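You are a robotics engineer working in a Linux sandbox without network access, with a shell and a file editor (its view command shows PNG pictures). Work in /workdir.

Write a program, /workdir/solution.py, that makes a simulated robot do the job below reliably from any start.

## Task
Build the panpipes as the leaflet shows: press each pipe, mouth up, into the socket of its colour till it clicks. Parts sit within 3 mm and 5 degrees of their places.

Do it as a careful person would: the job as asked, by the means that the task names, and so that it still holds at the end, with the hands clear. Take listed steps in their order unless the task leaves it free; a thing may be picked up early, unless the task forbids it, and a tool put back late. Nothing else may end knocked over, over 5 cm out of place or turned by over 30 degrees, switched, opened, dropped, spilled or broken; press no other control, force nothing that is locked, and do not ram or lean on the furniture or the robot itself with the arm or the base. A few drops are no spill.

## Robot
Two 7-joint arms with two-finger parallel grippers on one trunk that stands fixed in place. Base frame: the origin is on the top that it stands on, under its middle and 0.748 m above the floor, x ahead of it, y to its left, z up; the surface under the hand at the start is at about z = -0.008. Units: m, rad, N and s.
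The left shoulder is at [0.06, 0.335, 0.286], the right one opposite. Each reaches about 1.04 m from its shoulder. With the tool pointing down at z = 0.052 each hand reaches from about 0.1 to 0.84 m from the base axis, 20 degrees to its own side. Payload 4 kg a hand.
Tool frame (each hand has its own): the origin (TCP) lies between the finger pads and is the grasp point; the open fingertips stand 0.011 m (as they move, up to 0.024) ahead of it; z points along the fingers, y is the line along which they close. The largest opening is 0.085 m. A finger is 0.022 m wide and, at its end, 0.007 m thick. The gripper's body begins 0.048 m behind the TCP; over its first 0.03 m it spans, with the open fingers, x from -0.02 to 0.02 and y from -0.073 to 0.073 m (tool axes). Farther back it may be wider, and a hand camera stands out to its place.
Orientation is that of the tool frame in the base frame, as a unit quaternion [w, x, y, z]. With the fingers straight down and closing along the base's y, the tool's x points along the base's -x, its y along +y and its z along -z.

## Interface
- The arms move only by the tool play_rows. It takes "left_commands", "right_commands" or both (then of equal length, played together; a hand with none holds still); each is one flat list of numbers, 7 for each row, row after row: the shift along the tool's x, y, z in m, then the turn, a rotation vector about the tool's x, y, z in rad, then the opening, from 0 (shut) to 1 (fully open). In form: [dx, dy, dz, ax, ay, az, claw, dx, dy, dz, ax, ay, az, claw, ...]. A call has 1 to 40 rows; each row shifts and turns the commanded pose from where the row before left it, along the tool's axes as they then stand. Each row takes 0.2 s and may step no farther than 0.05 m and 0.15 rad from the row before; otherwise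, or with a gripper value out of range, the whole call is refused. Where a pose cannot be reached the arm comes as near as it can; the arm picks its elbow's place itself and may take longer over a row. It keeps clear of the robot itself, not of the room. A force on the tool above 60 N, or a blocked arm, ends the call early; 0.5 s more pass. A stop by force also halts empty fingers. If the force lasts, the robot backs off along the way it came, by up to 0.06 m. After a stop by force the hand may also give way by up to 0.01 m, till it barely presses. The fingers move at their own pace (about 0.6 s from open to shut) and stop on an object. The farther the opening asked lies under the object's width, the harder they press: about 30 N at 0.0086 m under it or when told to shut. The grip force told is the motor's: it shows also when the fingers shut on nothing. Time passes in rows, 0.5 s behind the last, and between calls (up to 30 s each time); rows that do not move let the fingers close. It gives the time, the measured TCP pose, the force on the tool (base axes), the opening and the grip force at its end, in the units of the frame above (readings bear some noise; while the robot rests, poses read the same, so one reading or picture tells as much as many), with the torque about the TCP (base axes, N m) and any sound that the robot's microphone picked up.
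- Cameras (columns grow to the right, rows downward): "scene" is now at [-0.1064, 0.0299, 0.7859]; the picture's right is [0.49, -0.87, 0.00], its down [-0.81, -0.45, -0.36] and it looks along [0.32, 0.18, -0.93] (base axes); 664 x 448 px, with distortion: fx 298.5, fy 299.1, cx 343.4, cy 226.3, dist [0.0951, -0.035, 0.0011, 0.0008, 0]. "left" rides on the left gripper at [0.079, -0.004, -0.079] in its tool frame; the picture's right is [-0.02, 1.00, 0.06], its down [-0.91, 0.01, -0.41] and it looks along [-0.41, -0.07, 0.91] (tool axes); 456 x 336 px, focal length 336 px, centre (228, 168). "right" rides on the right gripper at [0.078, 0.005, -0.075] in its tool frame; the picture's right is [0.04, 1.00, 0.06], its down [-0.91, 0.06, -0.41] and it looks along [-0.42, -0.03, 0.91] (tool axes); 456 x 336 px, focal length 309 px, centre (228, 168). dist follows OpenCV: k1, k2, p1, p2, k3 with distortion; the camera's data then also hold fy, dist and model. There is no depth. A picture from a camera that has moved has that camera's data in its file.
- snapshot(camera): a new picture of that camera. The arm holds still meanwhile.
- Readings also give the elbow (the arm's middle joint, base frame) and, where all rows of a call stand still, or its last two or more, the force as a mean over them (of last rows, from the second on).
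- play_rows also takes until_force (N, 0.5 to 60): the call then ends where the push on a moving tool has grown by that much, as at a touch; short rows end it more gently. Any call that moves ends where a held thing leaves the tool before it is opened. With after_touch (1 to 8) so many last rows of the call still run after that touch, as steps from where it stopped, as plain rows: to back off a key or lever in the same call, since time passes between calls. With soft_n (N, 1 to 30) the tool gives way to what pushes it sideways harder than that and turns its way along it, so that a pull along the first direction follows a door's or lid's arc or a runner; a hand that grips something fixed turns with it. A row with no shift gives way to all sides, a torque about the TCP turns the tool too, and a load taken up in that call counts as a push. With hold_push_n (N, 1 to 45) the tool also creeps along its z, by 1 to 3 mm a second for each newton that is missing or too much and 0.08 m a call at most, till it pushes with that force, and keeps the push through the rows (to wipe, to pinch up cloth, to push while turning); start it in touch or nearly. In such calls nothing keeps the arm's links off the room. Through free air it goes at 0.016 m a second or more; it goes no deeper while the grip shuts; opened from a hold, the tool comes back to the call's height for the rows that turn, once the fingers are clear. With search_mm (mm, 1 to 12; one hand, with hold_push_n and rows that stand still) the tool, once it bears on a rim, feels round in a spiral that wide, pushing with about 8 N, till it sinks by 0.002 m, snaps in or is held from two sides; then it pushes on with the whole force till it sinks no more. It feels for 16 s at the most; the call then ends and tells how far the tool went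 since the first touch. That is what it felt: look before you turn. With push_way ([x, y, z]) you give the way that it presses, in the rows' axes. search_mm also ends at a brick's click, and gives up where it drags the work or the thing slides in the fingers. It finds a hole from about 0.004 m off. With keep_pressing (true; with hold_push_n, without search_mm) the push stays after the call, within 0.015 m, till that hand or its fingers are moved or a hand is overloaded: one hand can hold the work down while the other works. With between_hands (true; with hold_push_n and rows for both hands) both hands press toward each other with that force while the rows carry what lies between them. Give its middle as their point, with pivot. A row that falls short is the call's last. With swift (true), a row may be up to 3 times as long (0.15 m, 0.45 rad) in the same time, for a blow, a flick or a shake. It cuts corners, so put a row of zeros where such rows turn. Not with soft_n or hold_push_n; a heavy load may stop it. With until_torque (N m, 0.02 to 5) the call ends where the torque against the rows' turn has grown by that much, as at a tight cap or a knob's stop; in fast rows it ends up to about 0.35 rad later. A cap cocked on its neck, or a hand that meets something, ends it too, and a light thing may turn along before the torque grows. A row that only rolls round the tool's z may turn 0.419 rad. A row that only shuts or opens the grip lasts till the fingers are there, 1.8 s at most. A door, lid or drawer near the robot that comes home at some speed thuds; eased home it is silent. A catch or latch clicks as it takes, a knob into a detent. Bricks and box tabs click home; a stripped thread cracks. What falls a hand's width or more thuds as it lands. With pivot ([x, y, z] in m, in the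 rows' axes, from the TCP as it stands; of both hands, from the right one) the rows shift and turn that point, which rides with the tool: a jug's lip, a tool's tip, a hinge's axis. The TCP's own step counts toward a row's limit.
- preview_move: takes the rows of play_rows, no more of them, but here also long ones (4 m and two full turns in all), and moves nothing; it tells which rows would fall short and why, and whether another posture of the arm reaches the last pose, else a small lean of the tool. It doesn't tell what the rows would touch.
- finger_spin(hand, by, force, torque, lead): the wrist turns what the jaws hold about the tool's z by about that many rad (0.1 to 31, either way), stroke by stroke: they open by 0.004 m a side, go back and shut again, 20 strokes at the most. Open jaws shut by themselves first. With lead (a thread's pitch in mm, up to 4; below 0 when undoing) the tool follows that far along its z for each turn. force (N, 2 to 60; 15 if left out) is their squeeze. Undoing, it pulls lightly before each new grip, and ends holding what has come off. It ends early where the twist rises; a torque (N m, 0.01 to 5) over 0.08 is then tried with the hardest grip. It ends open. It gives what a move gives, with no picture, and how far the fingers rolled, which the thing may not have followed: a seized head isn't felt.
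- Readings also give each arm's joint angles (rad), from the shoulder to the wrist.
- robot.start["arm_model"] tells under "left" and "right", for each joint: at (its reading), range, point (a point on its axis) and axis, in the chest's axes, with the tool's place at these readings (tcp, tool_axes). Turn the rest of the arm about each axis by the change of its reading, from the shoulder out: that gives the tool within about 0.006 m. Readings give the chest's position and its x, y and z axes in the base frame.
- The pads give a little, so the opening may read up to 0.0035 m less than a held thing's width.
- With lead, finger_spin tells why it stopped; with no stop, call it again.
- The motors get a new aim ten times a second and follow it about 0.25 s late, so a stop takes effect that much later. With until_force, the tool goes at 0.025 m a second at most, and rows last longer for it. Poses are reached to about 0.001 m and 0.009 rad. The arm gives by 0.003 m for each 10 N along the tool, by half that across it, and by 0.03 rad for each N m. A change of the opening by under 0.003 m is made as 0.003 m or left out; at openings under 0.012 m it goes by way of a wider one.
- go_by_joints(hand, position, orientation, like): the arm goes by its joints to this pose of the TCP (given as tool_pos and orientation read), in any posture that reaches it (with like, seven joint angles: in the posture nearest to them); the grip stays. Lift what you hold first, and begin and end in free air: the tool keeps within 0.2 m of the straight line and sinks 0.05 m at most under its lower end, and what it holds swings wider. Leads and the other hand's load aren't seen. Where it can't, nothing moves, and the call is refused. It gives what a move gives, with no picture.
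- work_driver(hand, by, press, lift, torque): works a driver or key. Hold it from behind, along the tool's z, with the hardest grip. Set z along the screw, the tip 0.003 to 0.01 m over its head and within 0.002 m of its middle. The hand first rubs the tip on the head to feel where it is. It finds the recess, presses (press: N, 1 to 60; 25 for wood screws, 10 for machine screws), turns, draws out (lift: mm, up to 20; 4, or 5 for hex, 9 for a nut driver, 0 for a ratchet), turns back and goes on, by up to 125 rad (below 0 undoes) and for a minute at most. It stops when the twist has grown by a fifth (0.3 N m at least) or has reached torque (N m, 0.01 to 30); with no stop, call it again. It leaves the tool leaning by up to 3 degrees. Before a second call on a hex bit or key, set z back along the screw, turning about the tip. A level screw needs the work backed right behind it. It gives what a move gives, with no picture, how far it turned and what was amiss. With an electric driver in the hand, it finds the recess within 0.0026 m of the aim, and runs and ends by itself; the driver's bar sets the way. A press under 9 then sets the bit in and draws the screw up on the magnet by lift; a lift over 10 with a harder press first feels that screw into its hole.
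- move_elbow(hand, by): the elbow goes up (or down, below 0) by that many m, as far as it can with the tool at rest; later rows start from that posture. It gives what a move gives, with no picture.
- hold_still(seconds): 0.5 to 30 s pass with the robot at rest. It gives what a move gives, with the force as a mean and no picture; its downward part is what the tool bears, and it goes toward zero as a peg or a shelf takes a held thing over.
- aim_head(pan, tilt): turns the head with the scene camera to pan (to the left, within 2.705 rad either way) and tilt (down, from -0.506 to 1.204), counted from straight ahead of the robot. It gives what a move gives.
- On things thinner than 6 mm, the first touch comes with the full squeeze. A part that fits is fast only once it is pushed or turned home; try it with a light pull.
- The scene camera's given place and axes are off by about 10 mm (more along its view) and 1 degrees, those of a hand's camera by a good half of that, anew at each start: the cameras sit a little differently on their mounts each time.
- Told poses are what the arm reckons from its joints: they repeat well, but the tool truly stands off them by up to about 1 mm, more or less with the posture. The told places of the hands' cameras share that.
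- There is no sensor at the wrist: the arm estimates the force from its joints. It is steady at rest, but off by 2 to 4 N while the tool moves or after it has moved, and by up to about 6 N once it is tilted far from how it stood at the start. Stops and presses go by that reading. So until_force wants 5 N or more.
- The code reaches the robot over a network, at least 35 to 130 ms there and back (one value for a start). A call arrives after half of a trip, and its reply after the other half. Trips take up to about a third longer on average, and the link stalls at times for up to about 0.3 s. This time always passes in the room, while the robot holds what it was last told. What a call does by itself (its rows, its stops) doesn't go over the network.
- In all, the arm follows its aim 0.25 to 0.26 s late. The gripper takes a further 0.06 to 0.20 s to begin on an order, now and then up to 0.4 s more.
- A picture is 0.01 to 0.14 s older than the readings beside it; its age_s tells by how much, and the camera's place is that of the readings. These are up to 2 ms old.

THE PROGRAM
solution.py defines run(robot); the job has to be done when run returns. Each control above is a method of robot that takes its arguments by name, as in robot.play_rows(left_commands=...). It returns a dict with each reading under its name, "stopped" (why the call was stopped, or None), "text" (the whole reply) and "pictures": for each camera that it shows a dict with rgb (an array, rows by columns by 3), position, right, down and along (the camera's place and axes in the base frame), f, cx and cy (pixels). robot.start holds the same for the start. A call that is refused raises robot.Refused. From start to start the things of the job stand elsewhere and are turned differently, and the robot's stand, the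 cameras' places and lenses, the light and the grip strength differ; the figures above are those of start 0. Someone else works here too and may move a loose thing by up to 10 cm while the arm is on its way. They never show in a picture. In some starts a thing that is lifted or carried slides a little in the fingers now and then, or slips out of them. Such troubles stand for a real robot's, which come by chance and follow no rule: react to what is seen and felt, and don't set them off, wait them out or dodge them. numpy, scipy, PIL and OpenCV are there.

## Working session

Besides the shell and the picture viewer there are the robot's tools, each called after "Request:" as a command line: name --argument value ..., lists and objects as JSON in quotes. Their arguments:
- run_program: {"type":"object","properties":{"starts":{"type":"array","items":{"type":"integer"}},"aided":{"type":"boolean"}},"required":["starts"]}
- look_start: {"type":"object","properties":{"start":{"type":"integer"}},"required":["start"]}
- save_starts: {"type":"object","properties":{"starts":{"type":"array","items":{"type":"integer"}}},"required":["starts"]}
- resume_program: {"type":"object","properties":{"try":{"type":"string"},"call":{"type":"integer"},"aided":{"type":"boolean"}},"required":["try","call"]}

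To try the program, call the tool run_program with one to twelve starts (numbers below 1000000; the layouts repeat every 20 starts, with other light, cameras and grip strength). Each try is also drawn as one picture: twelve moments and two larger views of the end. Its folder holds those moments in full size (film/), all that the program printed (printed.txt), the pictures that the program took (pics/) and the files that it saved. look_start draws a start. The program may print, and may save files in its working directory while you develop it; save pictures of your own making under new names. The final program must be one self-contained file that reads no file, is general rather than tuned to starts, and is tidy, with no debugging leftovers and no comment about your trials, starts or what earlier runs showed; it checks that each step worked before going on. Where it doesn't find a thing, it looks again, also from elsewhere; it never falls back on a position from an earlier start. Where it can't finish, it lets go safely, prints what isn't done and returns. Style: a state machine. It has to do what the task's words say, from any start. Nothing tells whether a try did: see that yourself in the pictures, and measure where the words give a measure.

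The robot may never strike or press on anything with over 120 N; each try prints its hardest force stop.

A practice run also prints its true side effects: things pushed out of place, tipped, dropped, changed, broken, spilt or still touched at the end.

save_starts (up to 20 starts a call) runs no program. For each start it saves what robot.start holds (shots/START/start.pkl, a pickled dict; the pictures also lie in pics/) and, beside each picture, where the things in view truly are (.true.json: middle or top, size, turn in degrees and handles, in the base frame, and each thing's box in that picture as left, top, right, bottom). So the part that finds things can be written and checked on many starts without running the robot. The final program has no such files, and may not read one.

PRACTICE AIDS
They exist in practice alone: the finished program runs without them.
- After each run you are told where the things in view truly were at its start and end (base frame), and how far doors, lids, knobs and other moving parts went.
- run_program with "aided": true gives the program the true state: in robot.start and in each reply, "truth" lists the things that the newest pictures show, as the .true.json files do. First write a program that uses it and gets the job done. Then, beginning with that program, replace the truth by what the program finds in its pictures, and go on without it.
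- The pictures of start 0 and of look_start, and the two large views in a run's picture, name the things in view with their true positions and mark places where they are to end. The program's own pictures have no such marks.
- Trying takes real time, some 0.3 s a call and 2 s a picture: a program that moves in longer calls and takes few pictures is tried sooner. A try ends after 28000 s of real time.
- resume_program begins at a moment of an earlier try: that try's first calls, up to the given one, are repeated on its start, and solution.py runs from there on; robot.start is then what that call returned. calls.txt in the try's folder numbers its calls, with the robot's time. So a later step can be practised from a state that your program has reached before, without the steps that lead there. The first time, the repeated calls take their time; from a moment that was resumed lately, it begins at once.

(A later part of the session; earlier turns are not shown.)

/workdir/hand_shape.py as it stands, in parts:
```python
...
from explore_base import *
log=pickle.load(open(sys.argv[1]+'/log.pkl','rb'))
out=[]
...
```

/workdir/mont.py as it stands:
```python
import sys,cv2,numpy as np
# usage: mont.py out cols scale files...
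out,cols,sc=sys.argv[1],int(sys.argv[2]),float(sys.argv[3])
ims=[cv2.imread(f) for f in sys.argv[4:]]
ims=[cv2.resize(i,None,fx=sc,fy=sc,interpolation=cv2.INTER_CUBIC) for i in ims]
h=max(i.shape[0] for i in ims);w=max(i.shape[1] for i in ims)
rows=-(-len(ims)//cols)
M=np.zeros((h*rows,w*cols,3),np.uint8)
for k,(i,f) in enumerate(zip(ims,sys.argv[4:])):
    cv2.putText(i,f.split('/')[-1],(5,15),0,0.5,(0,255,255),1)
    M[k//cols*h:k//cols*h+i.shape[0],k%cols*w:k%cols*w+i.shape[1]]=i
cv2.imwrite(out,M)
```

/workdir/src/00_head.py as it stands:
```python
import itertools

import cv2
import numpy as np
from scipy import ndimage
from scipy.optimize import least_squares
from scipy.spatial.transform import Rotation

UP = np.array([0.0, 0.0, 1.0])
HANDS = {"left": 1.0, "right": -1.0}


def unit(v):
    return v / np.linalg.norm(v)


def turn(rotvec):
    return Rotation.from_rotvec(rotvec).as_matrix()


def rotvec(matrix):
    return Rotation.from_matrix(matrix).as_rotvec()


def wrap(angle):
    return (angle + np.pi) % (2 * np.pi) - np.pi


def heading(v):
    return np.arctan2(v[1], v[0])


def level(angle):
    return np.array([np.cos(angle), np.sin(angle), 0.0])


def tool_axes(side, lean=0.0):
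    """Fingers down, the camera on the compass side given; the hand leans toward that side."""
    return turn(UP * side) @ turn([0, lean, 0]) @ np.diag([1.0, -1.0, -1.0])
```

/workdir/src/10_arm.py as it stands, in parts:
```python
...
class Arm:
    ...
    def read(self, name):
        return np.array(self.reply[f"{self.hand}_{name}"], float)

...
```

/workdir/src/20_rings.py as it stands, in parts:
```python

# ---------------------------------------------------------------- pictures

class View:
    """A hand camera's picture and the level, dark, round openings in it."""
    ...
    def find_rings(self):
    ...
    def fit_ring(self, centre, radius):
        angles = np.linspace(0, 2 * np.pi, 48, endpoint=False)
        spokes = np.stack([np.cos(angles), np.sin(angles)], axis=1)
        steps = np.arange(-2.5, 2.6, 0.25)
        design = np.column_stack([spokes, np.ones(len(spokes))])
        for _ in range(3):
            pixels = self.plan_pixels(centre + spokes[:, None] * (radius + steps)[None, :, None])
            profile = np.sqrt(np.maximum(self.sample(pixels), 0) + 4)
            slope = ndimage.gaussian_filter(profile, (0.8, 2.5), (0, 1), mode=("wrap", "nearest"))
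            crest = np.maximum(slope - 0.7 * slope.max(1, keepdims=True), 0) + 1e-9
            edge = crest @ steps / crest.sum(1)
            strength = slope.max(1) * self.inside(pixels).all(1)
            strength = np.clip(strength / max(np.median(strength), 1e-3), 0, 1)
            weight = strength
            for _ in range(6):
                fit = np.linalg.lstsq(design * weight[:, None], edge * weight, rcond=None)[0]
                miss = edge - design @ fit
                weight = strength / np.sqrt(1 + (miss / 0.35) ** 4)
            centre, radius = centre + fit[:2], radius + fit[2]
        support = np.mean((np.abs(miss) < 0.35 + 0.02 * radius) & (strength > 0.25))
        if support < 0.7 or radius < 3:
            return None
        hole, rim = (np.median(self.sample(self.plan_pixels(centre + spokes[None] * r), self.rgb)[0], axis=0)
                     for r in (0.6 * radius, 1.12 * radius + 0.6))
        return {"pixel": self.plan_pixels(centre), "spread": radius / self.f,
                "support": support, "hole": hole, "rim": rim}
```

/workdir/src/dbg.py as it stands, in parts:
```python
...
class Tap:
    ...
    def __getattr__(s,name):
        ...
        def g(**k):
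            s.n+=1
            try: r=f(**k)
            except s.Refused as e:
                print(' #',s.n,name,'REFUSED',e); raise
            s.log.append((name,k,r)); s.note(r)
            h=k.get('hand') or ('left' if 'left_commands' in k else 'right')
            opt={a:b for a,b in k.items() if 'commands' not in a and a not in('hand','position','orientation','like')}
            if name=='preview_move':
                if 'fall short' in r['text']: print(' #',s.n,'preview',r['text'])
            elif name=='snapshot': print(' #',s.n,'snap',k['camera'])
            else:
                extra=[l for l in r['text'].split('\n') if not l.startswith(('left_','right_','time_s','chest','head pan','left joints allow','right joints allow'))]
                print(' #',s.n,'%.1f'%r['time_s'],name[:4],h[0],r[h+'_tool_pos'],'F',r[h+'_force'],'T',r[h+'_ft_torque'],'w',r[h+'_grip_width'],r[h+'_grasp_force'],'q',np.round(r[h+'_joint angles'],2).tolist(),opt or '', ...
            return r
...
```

Request:
run_program --starts '[0,1,3,12,33]' --aided true

```text
start 0: the program ran to its end; ended at 100 s after 82 calls; force stops 0; side effects: none; picture: runs/007_start0/film.png
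truly, at the start (base frame, m): red banded pipe middle [0.248, 0.277, 0.096], turned -79.0 degrees; orange banded pipe middle [0.226, -0.156, 0.087], turned -79.0 degrees; yellow banded pipe middle [0.088, 0.245, 0.078], turned -79.0 degrees; green banded pipe middle [0.194, 0.266, 0.074], turned -79.0 degrees; teal banded pipe middle [0.141, 0.255, 0.067], turned -79.0 degrees; blue banded pipe middle [0.279, -0.145, 0.061], turned -79.0 degrees; purple banded pipe middle [0.172, -0.167, 0.056], turned -79.0 degrees; leaflet middle [0.446, -0.002, 0.118], turned -72.0 degrees; storage tub middle [0.441, 0.408, 0.092], turned 109.0 degrees; panpipe shoe middle [0.142, 0.041, 0.067], turned -79.0 degrees
truly, at the end (base frame, m): red banded pipe middle [0.248, 0.277, 0.096], turned -79.0 degrees; orange banded pipe middle [0.226, -0.156, 0.087], turned -79.0 degrees; yellow banded pipe middle [0.088, 0.245, 0.078], turned -79.0 degrees; green banded pipe middle [0.194, 0.266, 0.074], turned -79.0 degrees; teal banded pipe middle [0.141, 0.255, 0.067], turned -79.0 degrees; blue banded pipe middle [0.279, -0.145, 0.061], turned -79.0 degrees; purple banded pipe middle [0.172, -0.167, 0.056], turned -79.0 degrees; storage tub middle [0.441, 0.408, 0.092], turned 109.0 degrees; handbell middle [0.356, -0.351, 0.059], turned -104.0 degrees
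 1.1] T [0.14, 0.05, -0.18] w 0.0851 0.0 q [-0.02, -0.12, -0.47, 1.84, -0.05, 1.41, 1.14]  
 # 46 snap right
 # 48 63.6 play r [0.2042, -0.0989, 0.3433] F [2.2, -1.1, 0.3] T [0.29, 0.3, -0.11] w 0.0851 0.0 q [0.14, -0.1, -0.76, 1.8, -0.07, 1.41, 0.68]  
 # 49 snap right
 # 51 65.5 play r [0.2946, 0.0011, 0.3423] F [0.5, -1.1, -0.2] T [0.04, 0.12, -0.12] w 0.0851 0.1 q [0.37, 0.33, -0.82, 1.46, 0.24, 1.46, 0.38]  
 # 52 snap right
 # 54 67.5 play r [0.2141, 0.1207, 0.342] F [1.8, -0.8, 1.0] T [0.12, 0.08, -0.17] w 0.0851 0.1 q [0.78, 0.51, -0.81, 1.22, 0.36, 1.56, 0.04]  
 # 55 snap right
right 0 -0.2 [0.142 0.033 0.224] slack 0.48 twist 0.01
 # 58 69.6 play r [0.1416, 0.0317, 0.2213] F [1.7, -0.5, 0.9] T [0.0, 0.36, 0.0] w 0.0851 0.1 q [0.63, 0.21, -0.83, 2.03, 0.23, 0.79, -0.23]  
 # 59 snap right
right -1.1 -0.6 [0.192 0.002 0.209] slack 0.47 twist 2.21
 # 62 72.7 play r [0.1916, 0.0019, 0.2068] F [3.1, 1.3, 1.0] T [-0.2, 0.51, 0.16] w 0.0851 0.1 q [-0.19, 0.8, -1.43, 2.03, 0.29, 0.82, 1.16]  
 # 63 snap right
right -2.2 0 [0.122 0.035 0.222] slack 0.66 twist 2.15
 # 66 75.8 play r [0.1213, 0.0341, 0.2198] F [0.6, 0.2, 0.8] T [0.0, 0.11, -0.14] w 0.0851 0.0 q [0.51, 0.65, -1.4, 1.85, 0.68, 1.25, 1.44]  
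 # 67 snap right
right -1.0 0.1 [0.119 0.068 0.219] slack 0.81 twist 0.83
 # 70 78.9 play r [0.1183, 0.0671, 0.2169] F [-0.4, -1.0, 0.7] T [0.06, -0.11, -0.03] w 0.0851 0.1 q [0.84, 0.54, -0.96, 1.7, 0.52, 1.25, 0.4]  
 # 71 snap right
right 0.9 0 [0.162 0.048 0.222] slack 0.72 twist -0.85
 # 74 83.4 play r [0.1616, 0.0477, 0.2197] F [1.1, -1.2, 0.0] T [0.09, 0.15, 0.0] w 0.0851 0.1 q [0.9, 0.35, -0.53, 1.79, 0.2, 1.06, -1.05]  
 # 75 snap right
right 1.3 -0.6 [0.079 0.035 0.209] slack 0.6 twist -2.28
 # 76 preview right hand would fall short: row 2 (row 2: the arm would meet the robot's body; short by 0.023 m and 0.192 rad; no clear posture reaches the last pose from here; it does with the tool turned by [-0.14, -0.192, -0.105] rad about the base axes)
right 2.3 -0.1 [0.144 0.034 0.224] slack 0.67 twist -2.39
 # 79 87.4 play r [0.1436, 0.0345, 0.2213] F [1.1, -0.5, 0.5] T [-0.05, 0.07, 0.06] w 0.0851 0.0 q [1.2, 0.31, -0.26, 1.79, 0.16, 1.13, -2.47]  
 # 80 snap right
 # 81 88.9 play r [0.144, 0.0337, 0.3577] F [0.3, 0.0, 0.1] T [0.12, 0.09, -0.06] w 0.0851 0.0 q [1.19, 0.21, -0.26, 1.47, 0.12, 1.54, -2.4]  
 # 82 99.5 go_b r [0.3597, -0.4899, 0.4461] F [1.5, -0.7, -0.7] T [0.08, 0.23, -0.12] w 0.0851 0.2 q [-0.35, 0.06, 0.16, 1.35, -0.01, 1.73, 1.01]

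start 1: the program ran to its end; ended at 95 s after 87 calls; force stops 0; side effects: none; picture: runs/007_start1/film.png
truly, at the start (base frame, m): red banded pipe middle [0.329, 0.25, 0.091], turned -81.0 degrees; orange banded pipe middle [0.3, -0.181, 0.082], turned -81.0 degrees; yellow banded pipe middle [0.348, -0.173, 0.075], turned -81.0 degrees; green banded pipe middle [0.281, 0.242, 0.072], turned -81.0 degrees; teal banded pipe middle [0.252, -0.188, 0.065], turned -81.0 degrees; blue banded pipe middle [0.233, 0.234, 0.06], turned -81.0 degrees; purple banded pipe middle [0.185, 0.226, 0.055], turned -81.0 degrees; leaflet middle [0.498, -0.041, 0.136], turned -80.0 degrees; panpipe shoe middle [0.223, 0.02, 0.065], turned -81.0 degrees; storage tub middle [0.301, -0.419, 0.098], turned -38.0 degrees
truly, at the end (base frame, m): red banded pipe middle [0.329, 0.25, 0.091], turned -81.0 degrees; orange banded pipe middle [0.3, -0.181, 0.082], turned -81.0 degrees; yellow banded pipe middle [0.348, -0.173, 0.075], turned -81.0 degrees; green banded pipe middle [0.281, 0.242, 0.072], turned -81.0 degrees; teal banded pipe middle [0.252, -0.188, 0.065], turned -81.0 degrees; blue banded pipe middle [0.233, 0.234, 0.06], turned -81.0 degrees; purple banded pipe middle [0.185, 0.226, 0.055], turned -81.0 degrees; storage tub middle [0.301, -0.419, 0.098], turned -38.0 degrees
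07, 0.09, 1.34, -0.01, 1.73, 1.0]  
 # 47 55.7 play r [0.2831, -0.1957, 0.343] F [0.8, 0.8, 0.9] T [-0.09, 0.02, 0.02] w 0.0853 0.0 q [0.13, -0.11, -0.36, 1.84, -0.04, 1.42, 1.1]  
 # 48 snap right
 # 50 57.6 play r [0.2032, -0.0959, 0.3436] F [0.7, -0.6, -0.6] T [0.04, -0.05, 0.15] w 0.0853 0.1 q [0.3, -0.08, -0.64, 1.8, -0.05, 1.41, 0.64]  
 # 51 snap right
 # 53 59.6 play r [0.2937, 0.0047, 0.3424] F [0.2, -0.5, -0.1] T [0.11, -0.21, 0.04] w 0.0853 0.1 q [0.46, 0.3, -0.68, 1.45, 0.19, 1.46, 0.43]  
 # 54 snap right
 # 56 61.5 play r [0.2129, 0.1237, 0.3433] F [1.1, 0.0, 0.1] T [0.1, 0.02, 0.12] w 0.0853 0.0 q [0.85, 0.49, -0.68, 1.21, 0.29, 1.55, 0.09]  
 # 57 snap right
right 0 -0.2 [0.211 0.023 0.219] slack 0.51 twist -0.05
 # 60 63.6 play r [0.2089, 0.0223, 0.2198] F [0.4, 1.9, 0.8] T [-0.28, -0.12, 0.04] w 0.0853 0.0 q [0.65, 0.2, -0.61, 2.01, 0.18, 0.78, -0.22]  
 # 61 snap right
right -1.1 -0.6 [ 0.249 -0.033  0.207] slack 0.44 twist 2.21
 # 64 66.9 play r [0.2466, -0.0331, 0.2066] F [0.4, -0.8, -0.8] T [0.05, -0.02, -0.05] w 0.0853 0.0 q [-0.37, 0.63, -1.25, 2.06, -0.0, 0.77, 1.44]  
 # 65 snap right
right -2.2 0 [0.199 0.003 0.217] slack 0.62 twist 2.16
 # 68 69.9 play r [0.1974, 0.0023, 0.2168] F [0.7, 0.3, 1.5] T [0.08, 0.11, 0.04] w 0.0853 0.0 q [0.3, 0.51, -1.24, 1.88, 0.53, 1.14, 1.59]  
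 # 69 snap right
right -1.0 0.1 [0.191 0.047 0.214] slack 0.79 twist 0.8
 # 72 72.9 play r [0.1893, 0.0471, 0.213] F [0.1, 0.4, 2.7] T [0.06, -0.22, 0.1] w 0.0853 0.0 q [0.74, 0.48, -0.81, 1.72, 0.43, 1.19, 0.45]  
 # 73 snap right
right 0.9 0 [0.246 0.038 0.217] slack 0.78 twist -0.87
 # 76 77.4 play r [0.2445, 0.0374, 0.2167] F [0.7, 0.5, 2.8] T [0.11, -0.01, 0.11] w 0.0853 0.1 q [0.83, 0.36, -0.37, 1.74, 0.14, 1.06, -1.01]  
 # 77 snap right
right 1.3 -0.6 [0.169 0.042 0.207] slack 0.65 twist -2.25
 # 80 79.9 play r [0.167, 0.0406, 0.2074] F [-0.7, 0.6, 1.6] T [0.09, -0.15, 0.05] w 0.0853 0.1 q [1.74, 0.42, 0.01, 1.88, 0.62, 1.15, -2.24]  
 # 81 snap right
right 2.3 -0.1 [0.239 0.014 0.219] slack 0.7 twist -2.35
 # 84 82.9 play r [0.2376, 0.0122, 0.2187] F [2.0, 1.7, 2.7] T [-0.07, 0.19, -0.06] w 0.0853 0.1 q [1.28, 0.32, 0.18, 1.78, 0.02, 1.11, -2.29]  
 # 85 snap right
 # 86 84.4 play r [0.237, 0.0128, 0.3605] F [0.4, 0.8, 0.0] T [-0.06, 0.04, 0.05] w 0.0853 0.1 q [1.28, 0.22, 0.18, 1.44, 0.04, 1.55, -2.28]  
 # 87 94.5 go_b r [0.3598, -0.4899, 0.4453] F [1.7, 1.0, 0.4] T [-0.01, 0.22, 0.14] w 0.0853 0.0 q [-0.37, 0.07, 0.13, 1.35, -0.01, 1.73, 1.0]

start 3: the program ran to its end; ended at 93 s after 87 calls; force stops 0; side effects: none; picture: runs/007_start3/film.png
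truly, at the start (base frame, m): red banded pipe middle [0.264, -0.258, 0.098], turned -103.0 degrees; orange banded pipe middle [0.21, -0.245, 0.088], turned -103.0 degrees; yellow banded pipe middle [0.356, 0.152, 0.08], turned -103.0 degrees; green banded pipe middle [0.41, 0.14, 0.076], turned -103.0 degrees; teal banded pipe middle [0.248, 0.177, 0.069], turned -103.0 degrees; blue banded pipe middle [0.302, 0.165, 0.062], turned -103.0 degrees; purple banded pipe middle [0.156, -0.233, 0.057], turned -103.0 degrees; leaflet middle [0.486, -0.192, 0.132], turned -88.0 degrees; spray bottle middle [0.559, 0.293, 0.127], turned -36.0 degrees; panpipe shoe middle [0.215, -0.031, 0.068], turned -103.0 degrees
truly, at the end (base frame, m): red banded pipe middle [0.264, -0.258, 0.098], turned -103.0 degrees; orange banded pipe middle [0.21, -0.245, 0.088], turned -103.0 degrees; yellow banded pipe middle [0.356, 0.152, 0.08], turned -103.0 degrees; green banded pipe middle [0.41, 0.14, 0.076], turned -103.0 degrees; teal banded pipe middle [0.248, 0.177, 0.069], turned -103.0 degrees; blue banded pipe middle [0.302, 0.165, 0.062], turned -103.0 degrees; purple banded pipe middle [0.156, -0.233, 0.057], turned -103.0 degrees
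]  
 # 47 54.7 play r [0.2857, -0.2038, 0.3417] F [-1.4, 0.7, -1.8] T [0.01, -0.02, -0.17] w 0.0851 0.0 q [-0.03, -0.13, -0.45, 1.85, -0.06, 1.41, 1.16]  
 # 48 snap right
 # 50 56.5 play r [0.205, -0.1041, 0.3422] F [-0.8, -0.7, -1.1] T [0.49, 0.07, -0.07] w 0.0851 0.2 q [0.13, -0.12, -0.75, 1.82, -0.08, 1.41, 0.71]  
 # 51 snap right
 # 53 58.4 play r [0.2959, -0.0035, 0.3417] F [-1.1, 0.6, 0.2] T [-0.04, -0.16, -0.15] w 0.0851 0.1 q [0.33, 0.32, -0.85, 1.47, 0.24, 1.46, 0.39]  
 # 54 snap right
 # 56 60.2 play r [0.2151, 0.116, 0.3419] F [0.0, 0.8, 0.3] T [0.18, 0.29, -0.08] w 0.0851 0.0 q [0.77, 0.5, -0.81, 1.24, 0.35, 1.54, 0.05]  
 # 57 snap right
right 0 -0.2 [ 0.206 -0.019  0.214] slack 0.39 twist -0.06
 # 60 62.5 play r [0.2057, -0.0193, 0.215] F [-1.4, -0.5, -0.4] T [0.22, -0.03, 0.05] w 0.0851 0.1 q [0.43, 0.12, -0.76, 2.12, 0.14, 0.74, -0.18]  
 # 61 snap right
right -1.1 -0.6 [ 0.231 -0.077  0.206] slack 0.32 twist 2.28
 # 64 66.0 play r [0.2311, -0.0758, 0.2064] F [-2.9, 0.0, -0.1] T [0.15, 0.06, -0.15] w 0.0851 0.1 q [0.07, 0.24, -0.36, 2.2, -0.64, 0.96, 2.2]  
 # 65 snap right
right -2.2 0 [ 0.185 -0.049  0.21 ] slack 0.46 twist 2.14
 # 68 68.9 play r [0.1836, -0.0477, 0.2117] F [-1.2, 0.2, 0.7] T [0.29, 0.0, -0.05] w 0.0851 0.1 q [0.58, 0.17, -0.65, 2.05, 0.13, 0.96, 2.0]  
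 # 69 snap right
right -1.0 0.1 [0.181 0.002 0.206] slack 0.64 twist 0.76
 # 72 72.0 play r [0.18, 0.0024, 0.2071] F [0.0, 0.1, -2.1] T [0.22, 0.14, 0.09] w 0.0851 0.1 q [0.9, 0.32, -0.5, 1.88, 0.24, 1.08, 0.59]  
 # 73 snap right
right 0.9 0 [ 0.244 -0.012  0.21 ] slack 0.63 twist -0.85
 # 76 76.3 play r [0.2441, -0.0106, 0.2117] F [-0.6, -0.3, -1.4] T [0.54, 0.26, 0.0] w 0.0851 0.1 q [0.92, 0.26, -0.16, 1.89, 0.05, 1.0, -0.91]  
 # 77 snap right
right 1.3 -0.6 [ 0.172 -0.008  0.206] slack 0.52 twist -2.32
 # 80 78.7 play r [0.171, -0.0071, 0.2066] F [-0.3, -0.5, -0.3] T [0.21, 0.27, 0.11] w 0.0851 0.1 q [1.86, 0.34, 0.16, 2.02, 0.59, 1.09, -2.27]  
 # 81 snap right
right 2.3 -0.1 [ 0.234 -0.044  0.213] slack 0.59 twist -2.34
 # 84 81.4 play r [0.234, -0.0434, 0.2138] F [0.2, 0.2, 0.3] T [0.32, 0.31, 0.17] w 0.0851 0.0 q [1.39, 0.22, 0.37, 1.95, -0.0, 1.04, -2.24]  
 # 85 snap right
 # 86 83.0 play r [0.2337, -0.0446, 0.3618] F [-0.5, -0.7, -0.2] T [0.45, 0.22, -0.24] w 0.0851 0.1 q [1.4, 0.09, 0.34, 1.6, 0.04, 1.52, -2.26]  
 # 87 93.1 go_b r [0.3601, -0.4902, 0.4456] F [0.6, 0.3, -1.5] T [0.17, 0.51, -0.07] w 0.0851 0.2 q [-0.45, 0.07, 0.04, 1.34, 0.0, 1.73, 0.99]

start 12: the program ran to its end; ended at 93 s after 80 calls; force stops 0; side effects: none; picture: runs/007_start12/film.png
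truly, at the start (base frame, m): red banded pipe middle [0.289, 0.189, 0.101], turned -93.0 degrees; orange banded pipe middle [0.159, -0.225, 0.091], turned -93.0 degrees; yellow banded pipe middle [0.213, -0.228, 0.083], turned -93.0 degrees; green banded pipe middle [0.235, 0.192, 0.079], turned -93.0 degrees; teal banded pipe middle [0.126, 0.197, 0.072], turned -93.0 degrees; blue banded pipe middle [0.18, 0.195, 0.066], turned -93.0 degrees; purple banded pipe middle [0.105, -0.222, 0.06], turned -93.0 degrees; leaflet middle [0.477, -0.069, 0.128], turned -100.0 degrees; panpipe shoe middle [0.127, -0.013, 0.072], turned -93.0 degrees
truly, at the end (base frame, m): red banded pipe middle [0.289, 0.189, 0.101], turned -93.0 degrees; orange banded pipe middle [0.159, -0.225, 0.091], turned -93.0 degrees; yellow banded pipe middle [0.213, -0.228, 0.083], turned -93.0 degrees; green banded pipe middle [0.235, 0.192, 0.079], turned -93.0 degrees; teal banded pipe middle [0.126, 0.197, 0.072], turned -93.0 degrees; blue banded pipe middle [0.18, 0.195, 0.066], turned -93.0 degrees; purple banded pipe middle [0.105, -0.222, 0.06], turned -93.0 degrees
0852 0.0 q [-0.08, -0.13, -0.49, 1.85, -0.06, 1.41, 1.18]  
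 # 44 snap right
 # 46 56.7 play r [0.2067, -0.1059, 0.3422] F [1.5, -2.1, -2.9] T [0.49, 0.27, -0.01] w 0.0852 0.0 q [0.07, -0.13, -0.79, 1.82, -0.09, 1.41, 0.73]  
 # 47 snap right
 # 49 58.8 play r [0.2971, -0.006, 0.3429] F [-0.9, -0.3, -2.5] T [0.04, -0.03, 0.08] w 0.0852 0.0 q [0.31, 0.32, -0.87, 1.48, 0.25, 1.46, 0.38]  
 # 50 snap right
 # 52 60.8 play r [0.2169, 0.1138, 0.3423] F [1.3, -0.2, -1.5] T [0.16, 0.26, 0.17] w 0.0852 0.1 q [0.76, 0.5, -0.83, 1.25, 0.36, 1.54, 0.04]  
 # 53 snap right
right 0 -0.2 [ 0.124 -0.039  0.227] slack 0.31 twist 0.01
 # 56 63.3 play r [0.1256, -0.038, 0.2263] F [-0.8, -1.8, -0.5] T [0.28, 0.07, 0.22] w 0.0852 0.0 q [0.39, -0.05, -0.9, 2.2, -0.07, 0.78, 0.11]  
 # 57 snap right
right -1.1 -0.6 [ 0.19  -0.061  0.205] slack 0.36 twist 2.34
 # 60 66.9 play r [0.1917, -0.0607, 0.2052] F [-0.2, 2.0, -0.6] T [-0.1, 0.34, 0.29] w 0.0852 0.1 q [0.33, 0.26, -0.24, 2.16, -0.61, 1.03, 2.29]  
 # 61 snap right
right -2.2 0 [ 0.123 -0.012  0.229] slack 0.54 twist 2.19
 # 64 70.0 play r [0.1254, -0.0117, 0.2285] F [2.2, 0.0, -1.2] T [0.1, 0.39, 0.05] w 0.0852 0.1 q [0.88, 0.17, -0.56, 1.97, 0.12, 1.02, 2.07]  
 # 65 snap right
right -1.0 0.1 [0.116 0.001 0.228] slack 0.62 twist 0.85
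 # 68 73.1 play r [0.1179, 0.0021, 0.2275] F [-0.4, 0.2, -2.5] T [-0.01, 0.08, 0.21] w 0.0852 0.1 q [1.14, 0.23, -0.39, 1.9, 0.18, 1.1, 0.74]  
 # 69 snap right
right 0.9 0 [ 0.131 -0.014  0.229] slack 0.54 twist -0.89
 # 72 77.5 play r [0.1333, -0.0131, 0.2292] F [0.3, -0.1, -1.8] T [0.1, 0.07, 0.07] w 0.0852 0.0 q [1.19, 0.14, -0.17, 1.98, 0.03, 1.02, -0.92]  
 # 73 snap right
right 1.3 -0.6 [ 0.048 -0.02   0.205] slack 0.49 twist -2.4
 # 74 preview right hand would fall short: row 2 (row 2: the arm would meet the robot's body; short by 0.026 m and 0.227 rad; no clear posture reaches the last pose from here; it does with the tool turned by [0.209, 0.017, 0.157] rad about the base axes)
right 2.3 -0.1 [ 0.118 -0.005  0.229] slack 0.62 twist -2.43
 # 77 81.4 play r [0.1216, -0.0042, 0.2284] F [1.4, -0.8, -2.1] T [0.31, 0.2, 0.13] w 0.0852 0.1 q [1.43, 0.2, -0.02, 1.91, 0.08, 1.1, -2.43]  
 # 78 snap right
 # 79 82.9 play r [0.1207, -0.0055, 0.3604] F [-1.1, 0.2, -4.9] T [-0.08, 0.04, -0.12] w 0.0852 0.1 q [1.41, 0.09, -0.04, 1.59, 0.07, 1.52, -2.4]  
 # 80 93.4 go_b r [0.3604, -0.4897, 0.446] F [0.6, 1.2, -3.2] T [0.01, 0.38, 0.02] w 0.0852 0.0 q [-0.41, 0.07, 0.09, 1.34, -0.0, 1.74, 1.0]

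start 33: the program crashed; ended at 16 s after 3 calls; force stops 0; side effects: none; picture: runs/007_start33/film.png
truly, at the start (base frame, m): red banded pipe middle [0.304, -0.071, 0.093], turned -83.0 degrees; orange banded pipe middle [0.254, -0.077, 0.085], turned -83.0 degrees; yellow banded pipe middle [0.304, 0.352, 0.077], turned -83.0 degrees; green banded pipe middle [0.255, 0.346, 0.074], turned -83.0 degrees; teal banded pipe middle [0.156, 0.334, 0.067], turned -83.0 degrees; blue banded pipe middle [0.205, 0.34, 0.062], turned -83.0 degrees; purple banded pipe middle [0.205, -0.083, 0.057], turned -83.0 degrees; leaflet middle [0.502, 0.157, 0.14], turned -86.0 degrees; panpipe shoe middle [0.186, 0.126, 0.067], turned -83.0 degrees
truly, at the end (base frame, m): red banded pipe middle [0.304, -0.071, 0.093], turned -83.0 degrees; orange banded pipe middle [0.254, -0.077, 0.085], turned -83.0 degrees; yellow banded pipe middle [0.304, 0.352, 0.077], turned -83.0 degrees; green banded pipe middle [0.255, 0.346, 0.074], turned -83.0 degrees; teal banded pipe middle [0.156, 0.334, 0.067], turned -83.0 degrees; blue banded pipe middle [0.205, 0.34, 0.062], turned -83.0 degrees; purple banded pipe middle [0.205, -0.083, 0.057], turned -83.0 degrees
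 # 1 11.1 go_b l [0.3598, 0.4898, 0.4459] F [0.2, 1.2, 0.4] T [-0.03, -0.07, 0.03] w 0.0852 0.1 q [-0.43, 0.07, 0.08, 1.34, -0.01, 1.73, 1.0]  
 # 2 11.9 play r [0.3743, 0.0396, 0.3601] F [-0.4, 0.0, -2.4] T [-0.18, -0.27, -0.15] w 0.0852 0.1 q [0.86, 0.42, -0.0, 1.16, 0.0, 1.57, 2.28]  
 # 3 16.3 go_b r [0.3914, -0.4285, 0.4448] F [-1.7, 4.8, -0.1] T [-0.72, -0.4, 0.3] w 0.0852 0.1 q [-0.31, 0.08, 0.03, 1.33, -0.05, 1.73, 1.05]  ['the right forearm leant on something, up to 43 N', 'stops so far: 1', 'stopped (right hand): the arm was blocked (forearm on something outside); the commanded pose is now the measured one']
Traceback (most recent call last):
  File "solution.py", line 334, in run
    try: go(robot)
         ~~^^^^^^^
  File "solution.py", line 339, in go
    for a in arms.values(): a.park()
                            ~~~~~~^^
  File "solution.py", line 205, in park
    self.repose(position, tool_axes(-0.5 * HANDS[self.hand]))
    ~~~~~~~~~~~^^^^^^^^^^^^^^^^^^^^^^^^^^^^^^^^^^^^^^^^^^^^^^
  File "solution.py", line 183, in repose
    raise Trouble(f"the {self.hand} hand did not arrive ({self.reply['stopped']})")
<run_path>.Trouble: the right hand did not arrive (stopped (right hand): the arm was blocked (forearm on something outside); the commanded pose is now the measured one)
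```

View /workdir/runs/007_start33/film.png

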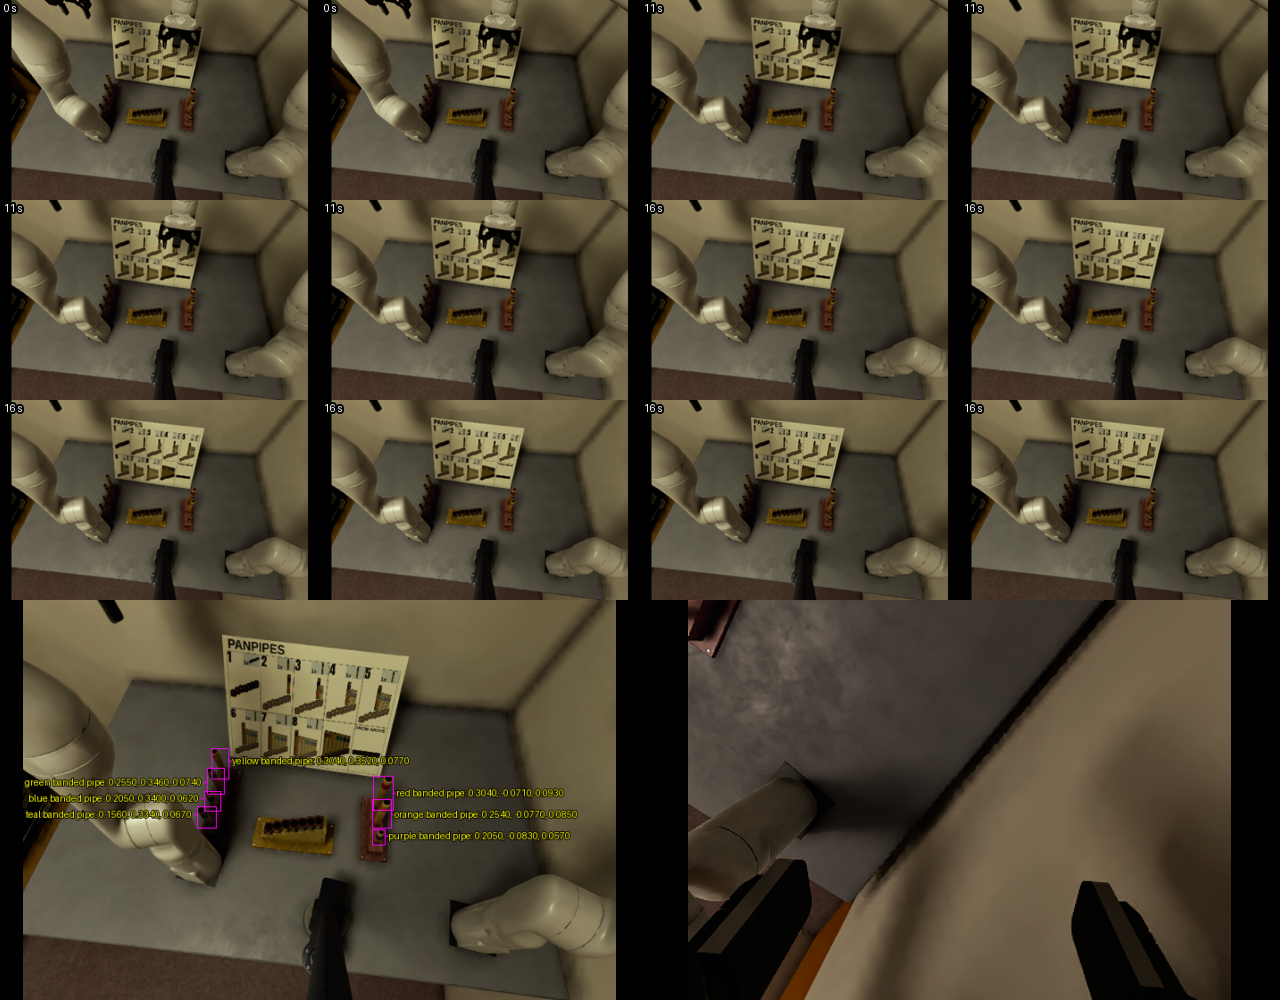

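```bash
cd /workdir; python3 mont.py /tmp/m.png 3 0.9 shots/{13,33,12,10,11,9}/pics/000_scene.png; head -8 runs/007_start0/printed.txt
```

```text
 # 1 1.0 play l [0.4256, 0.5283, 0.3606] F [-1.1, -0.4, 0.1] T [-0.01, -0.12, -0.07] w 0.0851 0.0 q [-0.01, 0.27, 0.67, 1.42, -0.17, 1.51, -2.47]  
 # 2 11.8 go_b l [0.3594, 0.4898, 0.4456] F [-0.3, -0.6, -1.2] T [0.04, -0.11, 0.0] w 0.0851 0.0 q [-0.35, 0.07, 0.16, 1.35, -0.01, 1.73, 1.01]  
 # 3 12.9 play r [0.3704, 0.0651, 0.36] F [0.5, 0.4, -1.0] T [-0.15, -0.01, -0.04] w 0.0851 0.1 q [0.9, 0.46, -0.01, 1.08, 0.0, 1.59, 2.24]  
 # 4 17.3 go_b r [0.36, -0.49, 0.4462] F [1.9, 0.6, -0.9] T [-0.04, 0.18, -0.23] w 0.0851 0.1 q [-0.41, 0.07, 0.1, 1.34, -0.01, 1.73, 1.01]  
 # 6 20.2 play l [0.2858, 0.2012, 0.3412] F [-0.4, -0.3, -0.3] T [0.07, -0.01, 0.05] w 0.0851 0.0 q [0.12, -0.12, -0.34, 1.85, -0.04, 1.4, 1.12]  
 # 7 snap left
 # 9 22.2 play l [0.2053, 0.1015, 0.3414] F [0.1, -0.4, -1.2] T [0.21, 0.21, 0.06] w 0.0851 0.0 q [0.28, -0.1, -0.63, 1.82, -0.06, 1.4, 0.66]  
 # 10 snap left
```

View /tmp/m.png

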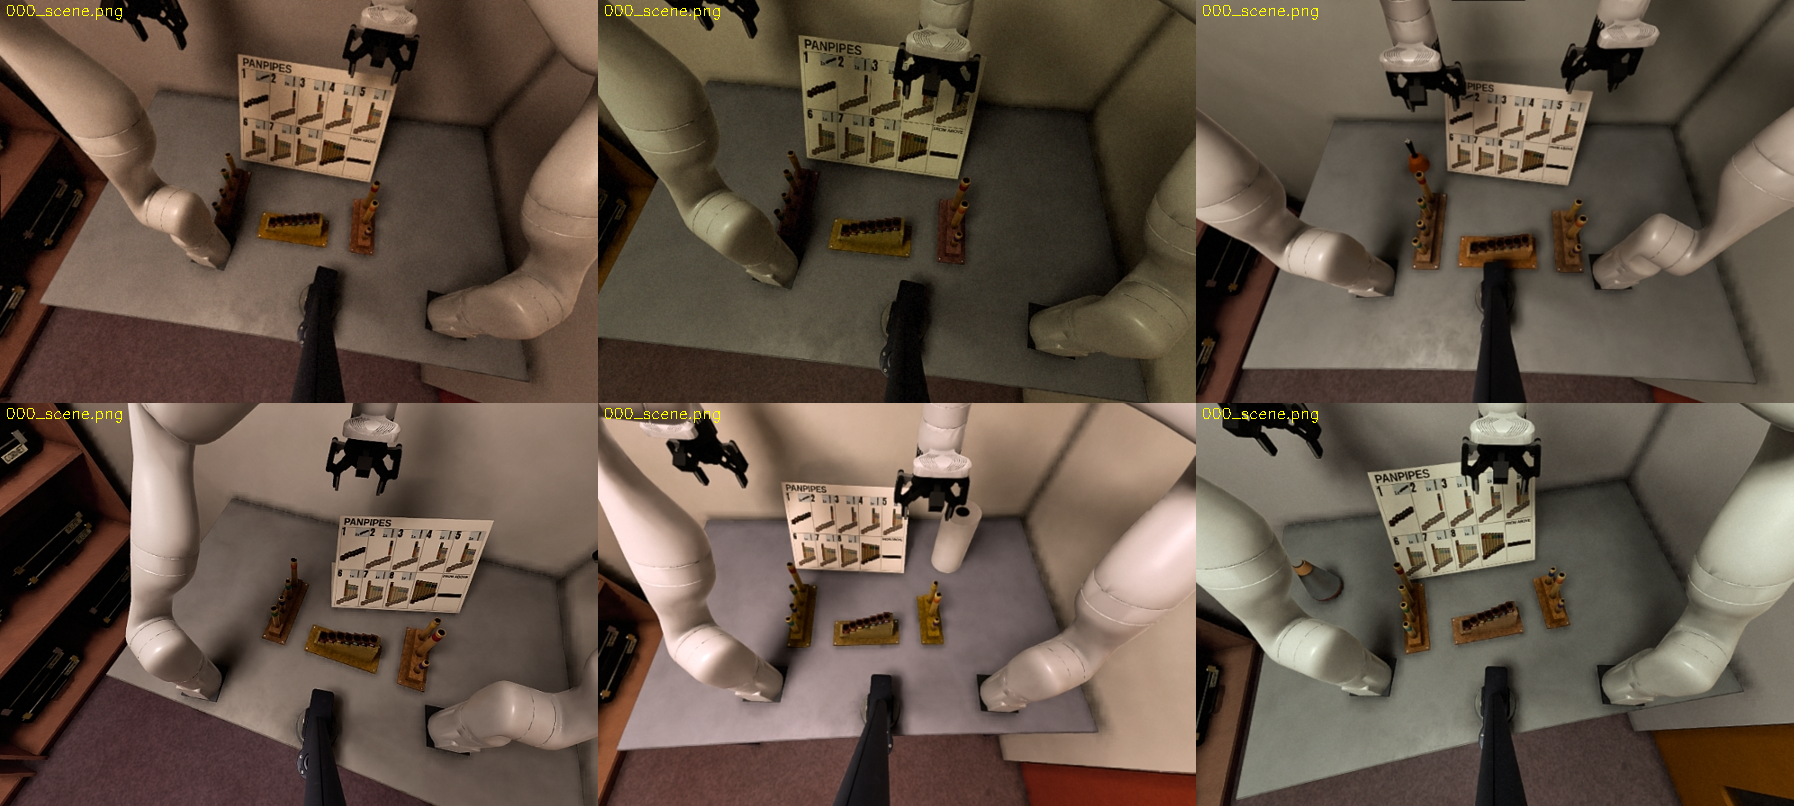

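```bash
cd /workdir; python3 - <<'E'
s=open('src/20_rings.py').read()
s=s.replace('''        if support < 0.7 or radius < 3:
            return None
''','''        if support < 0.7 or radius < 3.4:
            return None
''')
s=s.replace('''        return {"pixel": self.plan''','''        if rim[0] < 1.35 * hole[0] + 3:
            return None
        return {"pixel": self.plan''')
open('src/20_rings.py','w').write(s)
E
cat src/00_head.py src/10_arm.py src/20_rings.py > lib0.py
cat > t_rings.py <<'E'
import pickle,sys,time
from lib0 import *
for d in sys.argv[1:]:
  log=pickle.load(open(d+'/log.pkl','rb'))
  print(d,'elbow min y',min(r['right_elbow'][1] for n,k,r in log if 'right_elbow' in r),max(r['left_elbow'][1] for n,k,r in log if 'right_elbow' in r))
  o=[];V=[]
  for n,k,r in log:
    if n!='snapshot' or k['camera']=='scene':continue
    h=k['camera']
    v=View(h,r['pictures'][h]);v.rings=v.find_rings();V.append(v)
    im=cv2.resize((255*(v.rgb[...,::-1]/255)**.6).astype('u1'),None,fx=.88,fy=.88)
    for g in v.rings:
        p=(g['pixel']*.88).astype(int);cv2.circle(im,tuple(p),2,(0,255,0) if g['support']>.85 else (0,0,255),-1)
    cv2.putText(im,f'{len(o)} {h}',(3,12),0,.45,(0,255,255))
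    o.append(im)
  while len(o)%5:o.append(o[0]*0)
  cv2.imwrite(d+'/rings.png',np.vstack([np.hstack(o[i:i+5]) for i in range(0,len(o),5)]))
  pickle.dump(V,open(d+'/V.pkl','wb'))
E
python3 t_rings.py runs/007_start{0,1,3,12}
```

```text
runs/007_start0 elbow min y -0.3971 0.3511
runs/007_start1 elbow min y -0.4261 0.413
runs/007_start3 elbow min y -0.411 0.439
runs/007_start12 elbow min y -0.4062 0.3471
```

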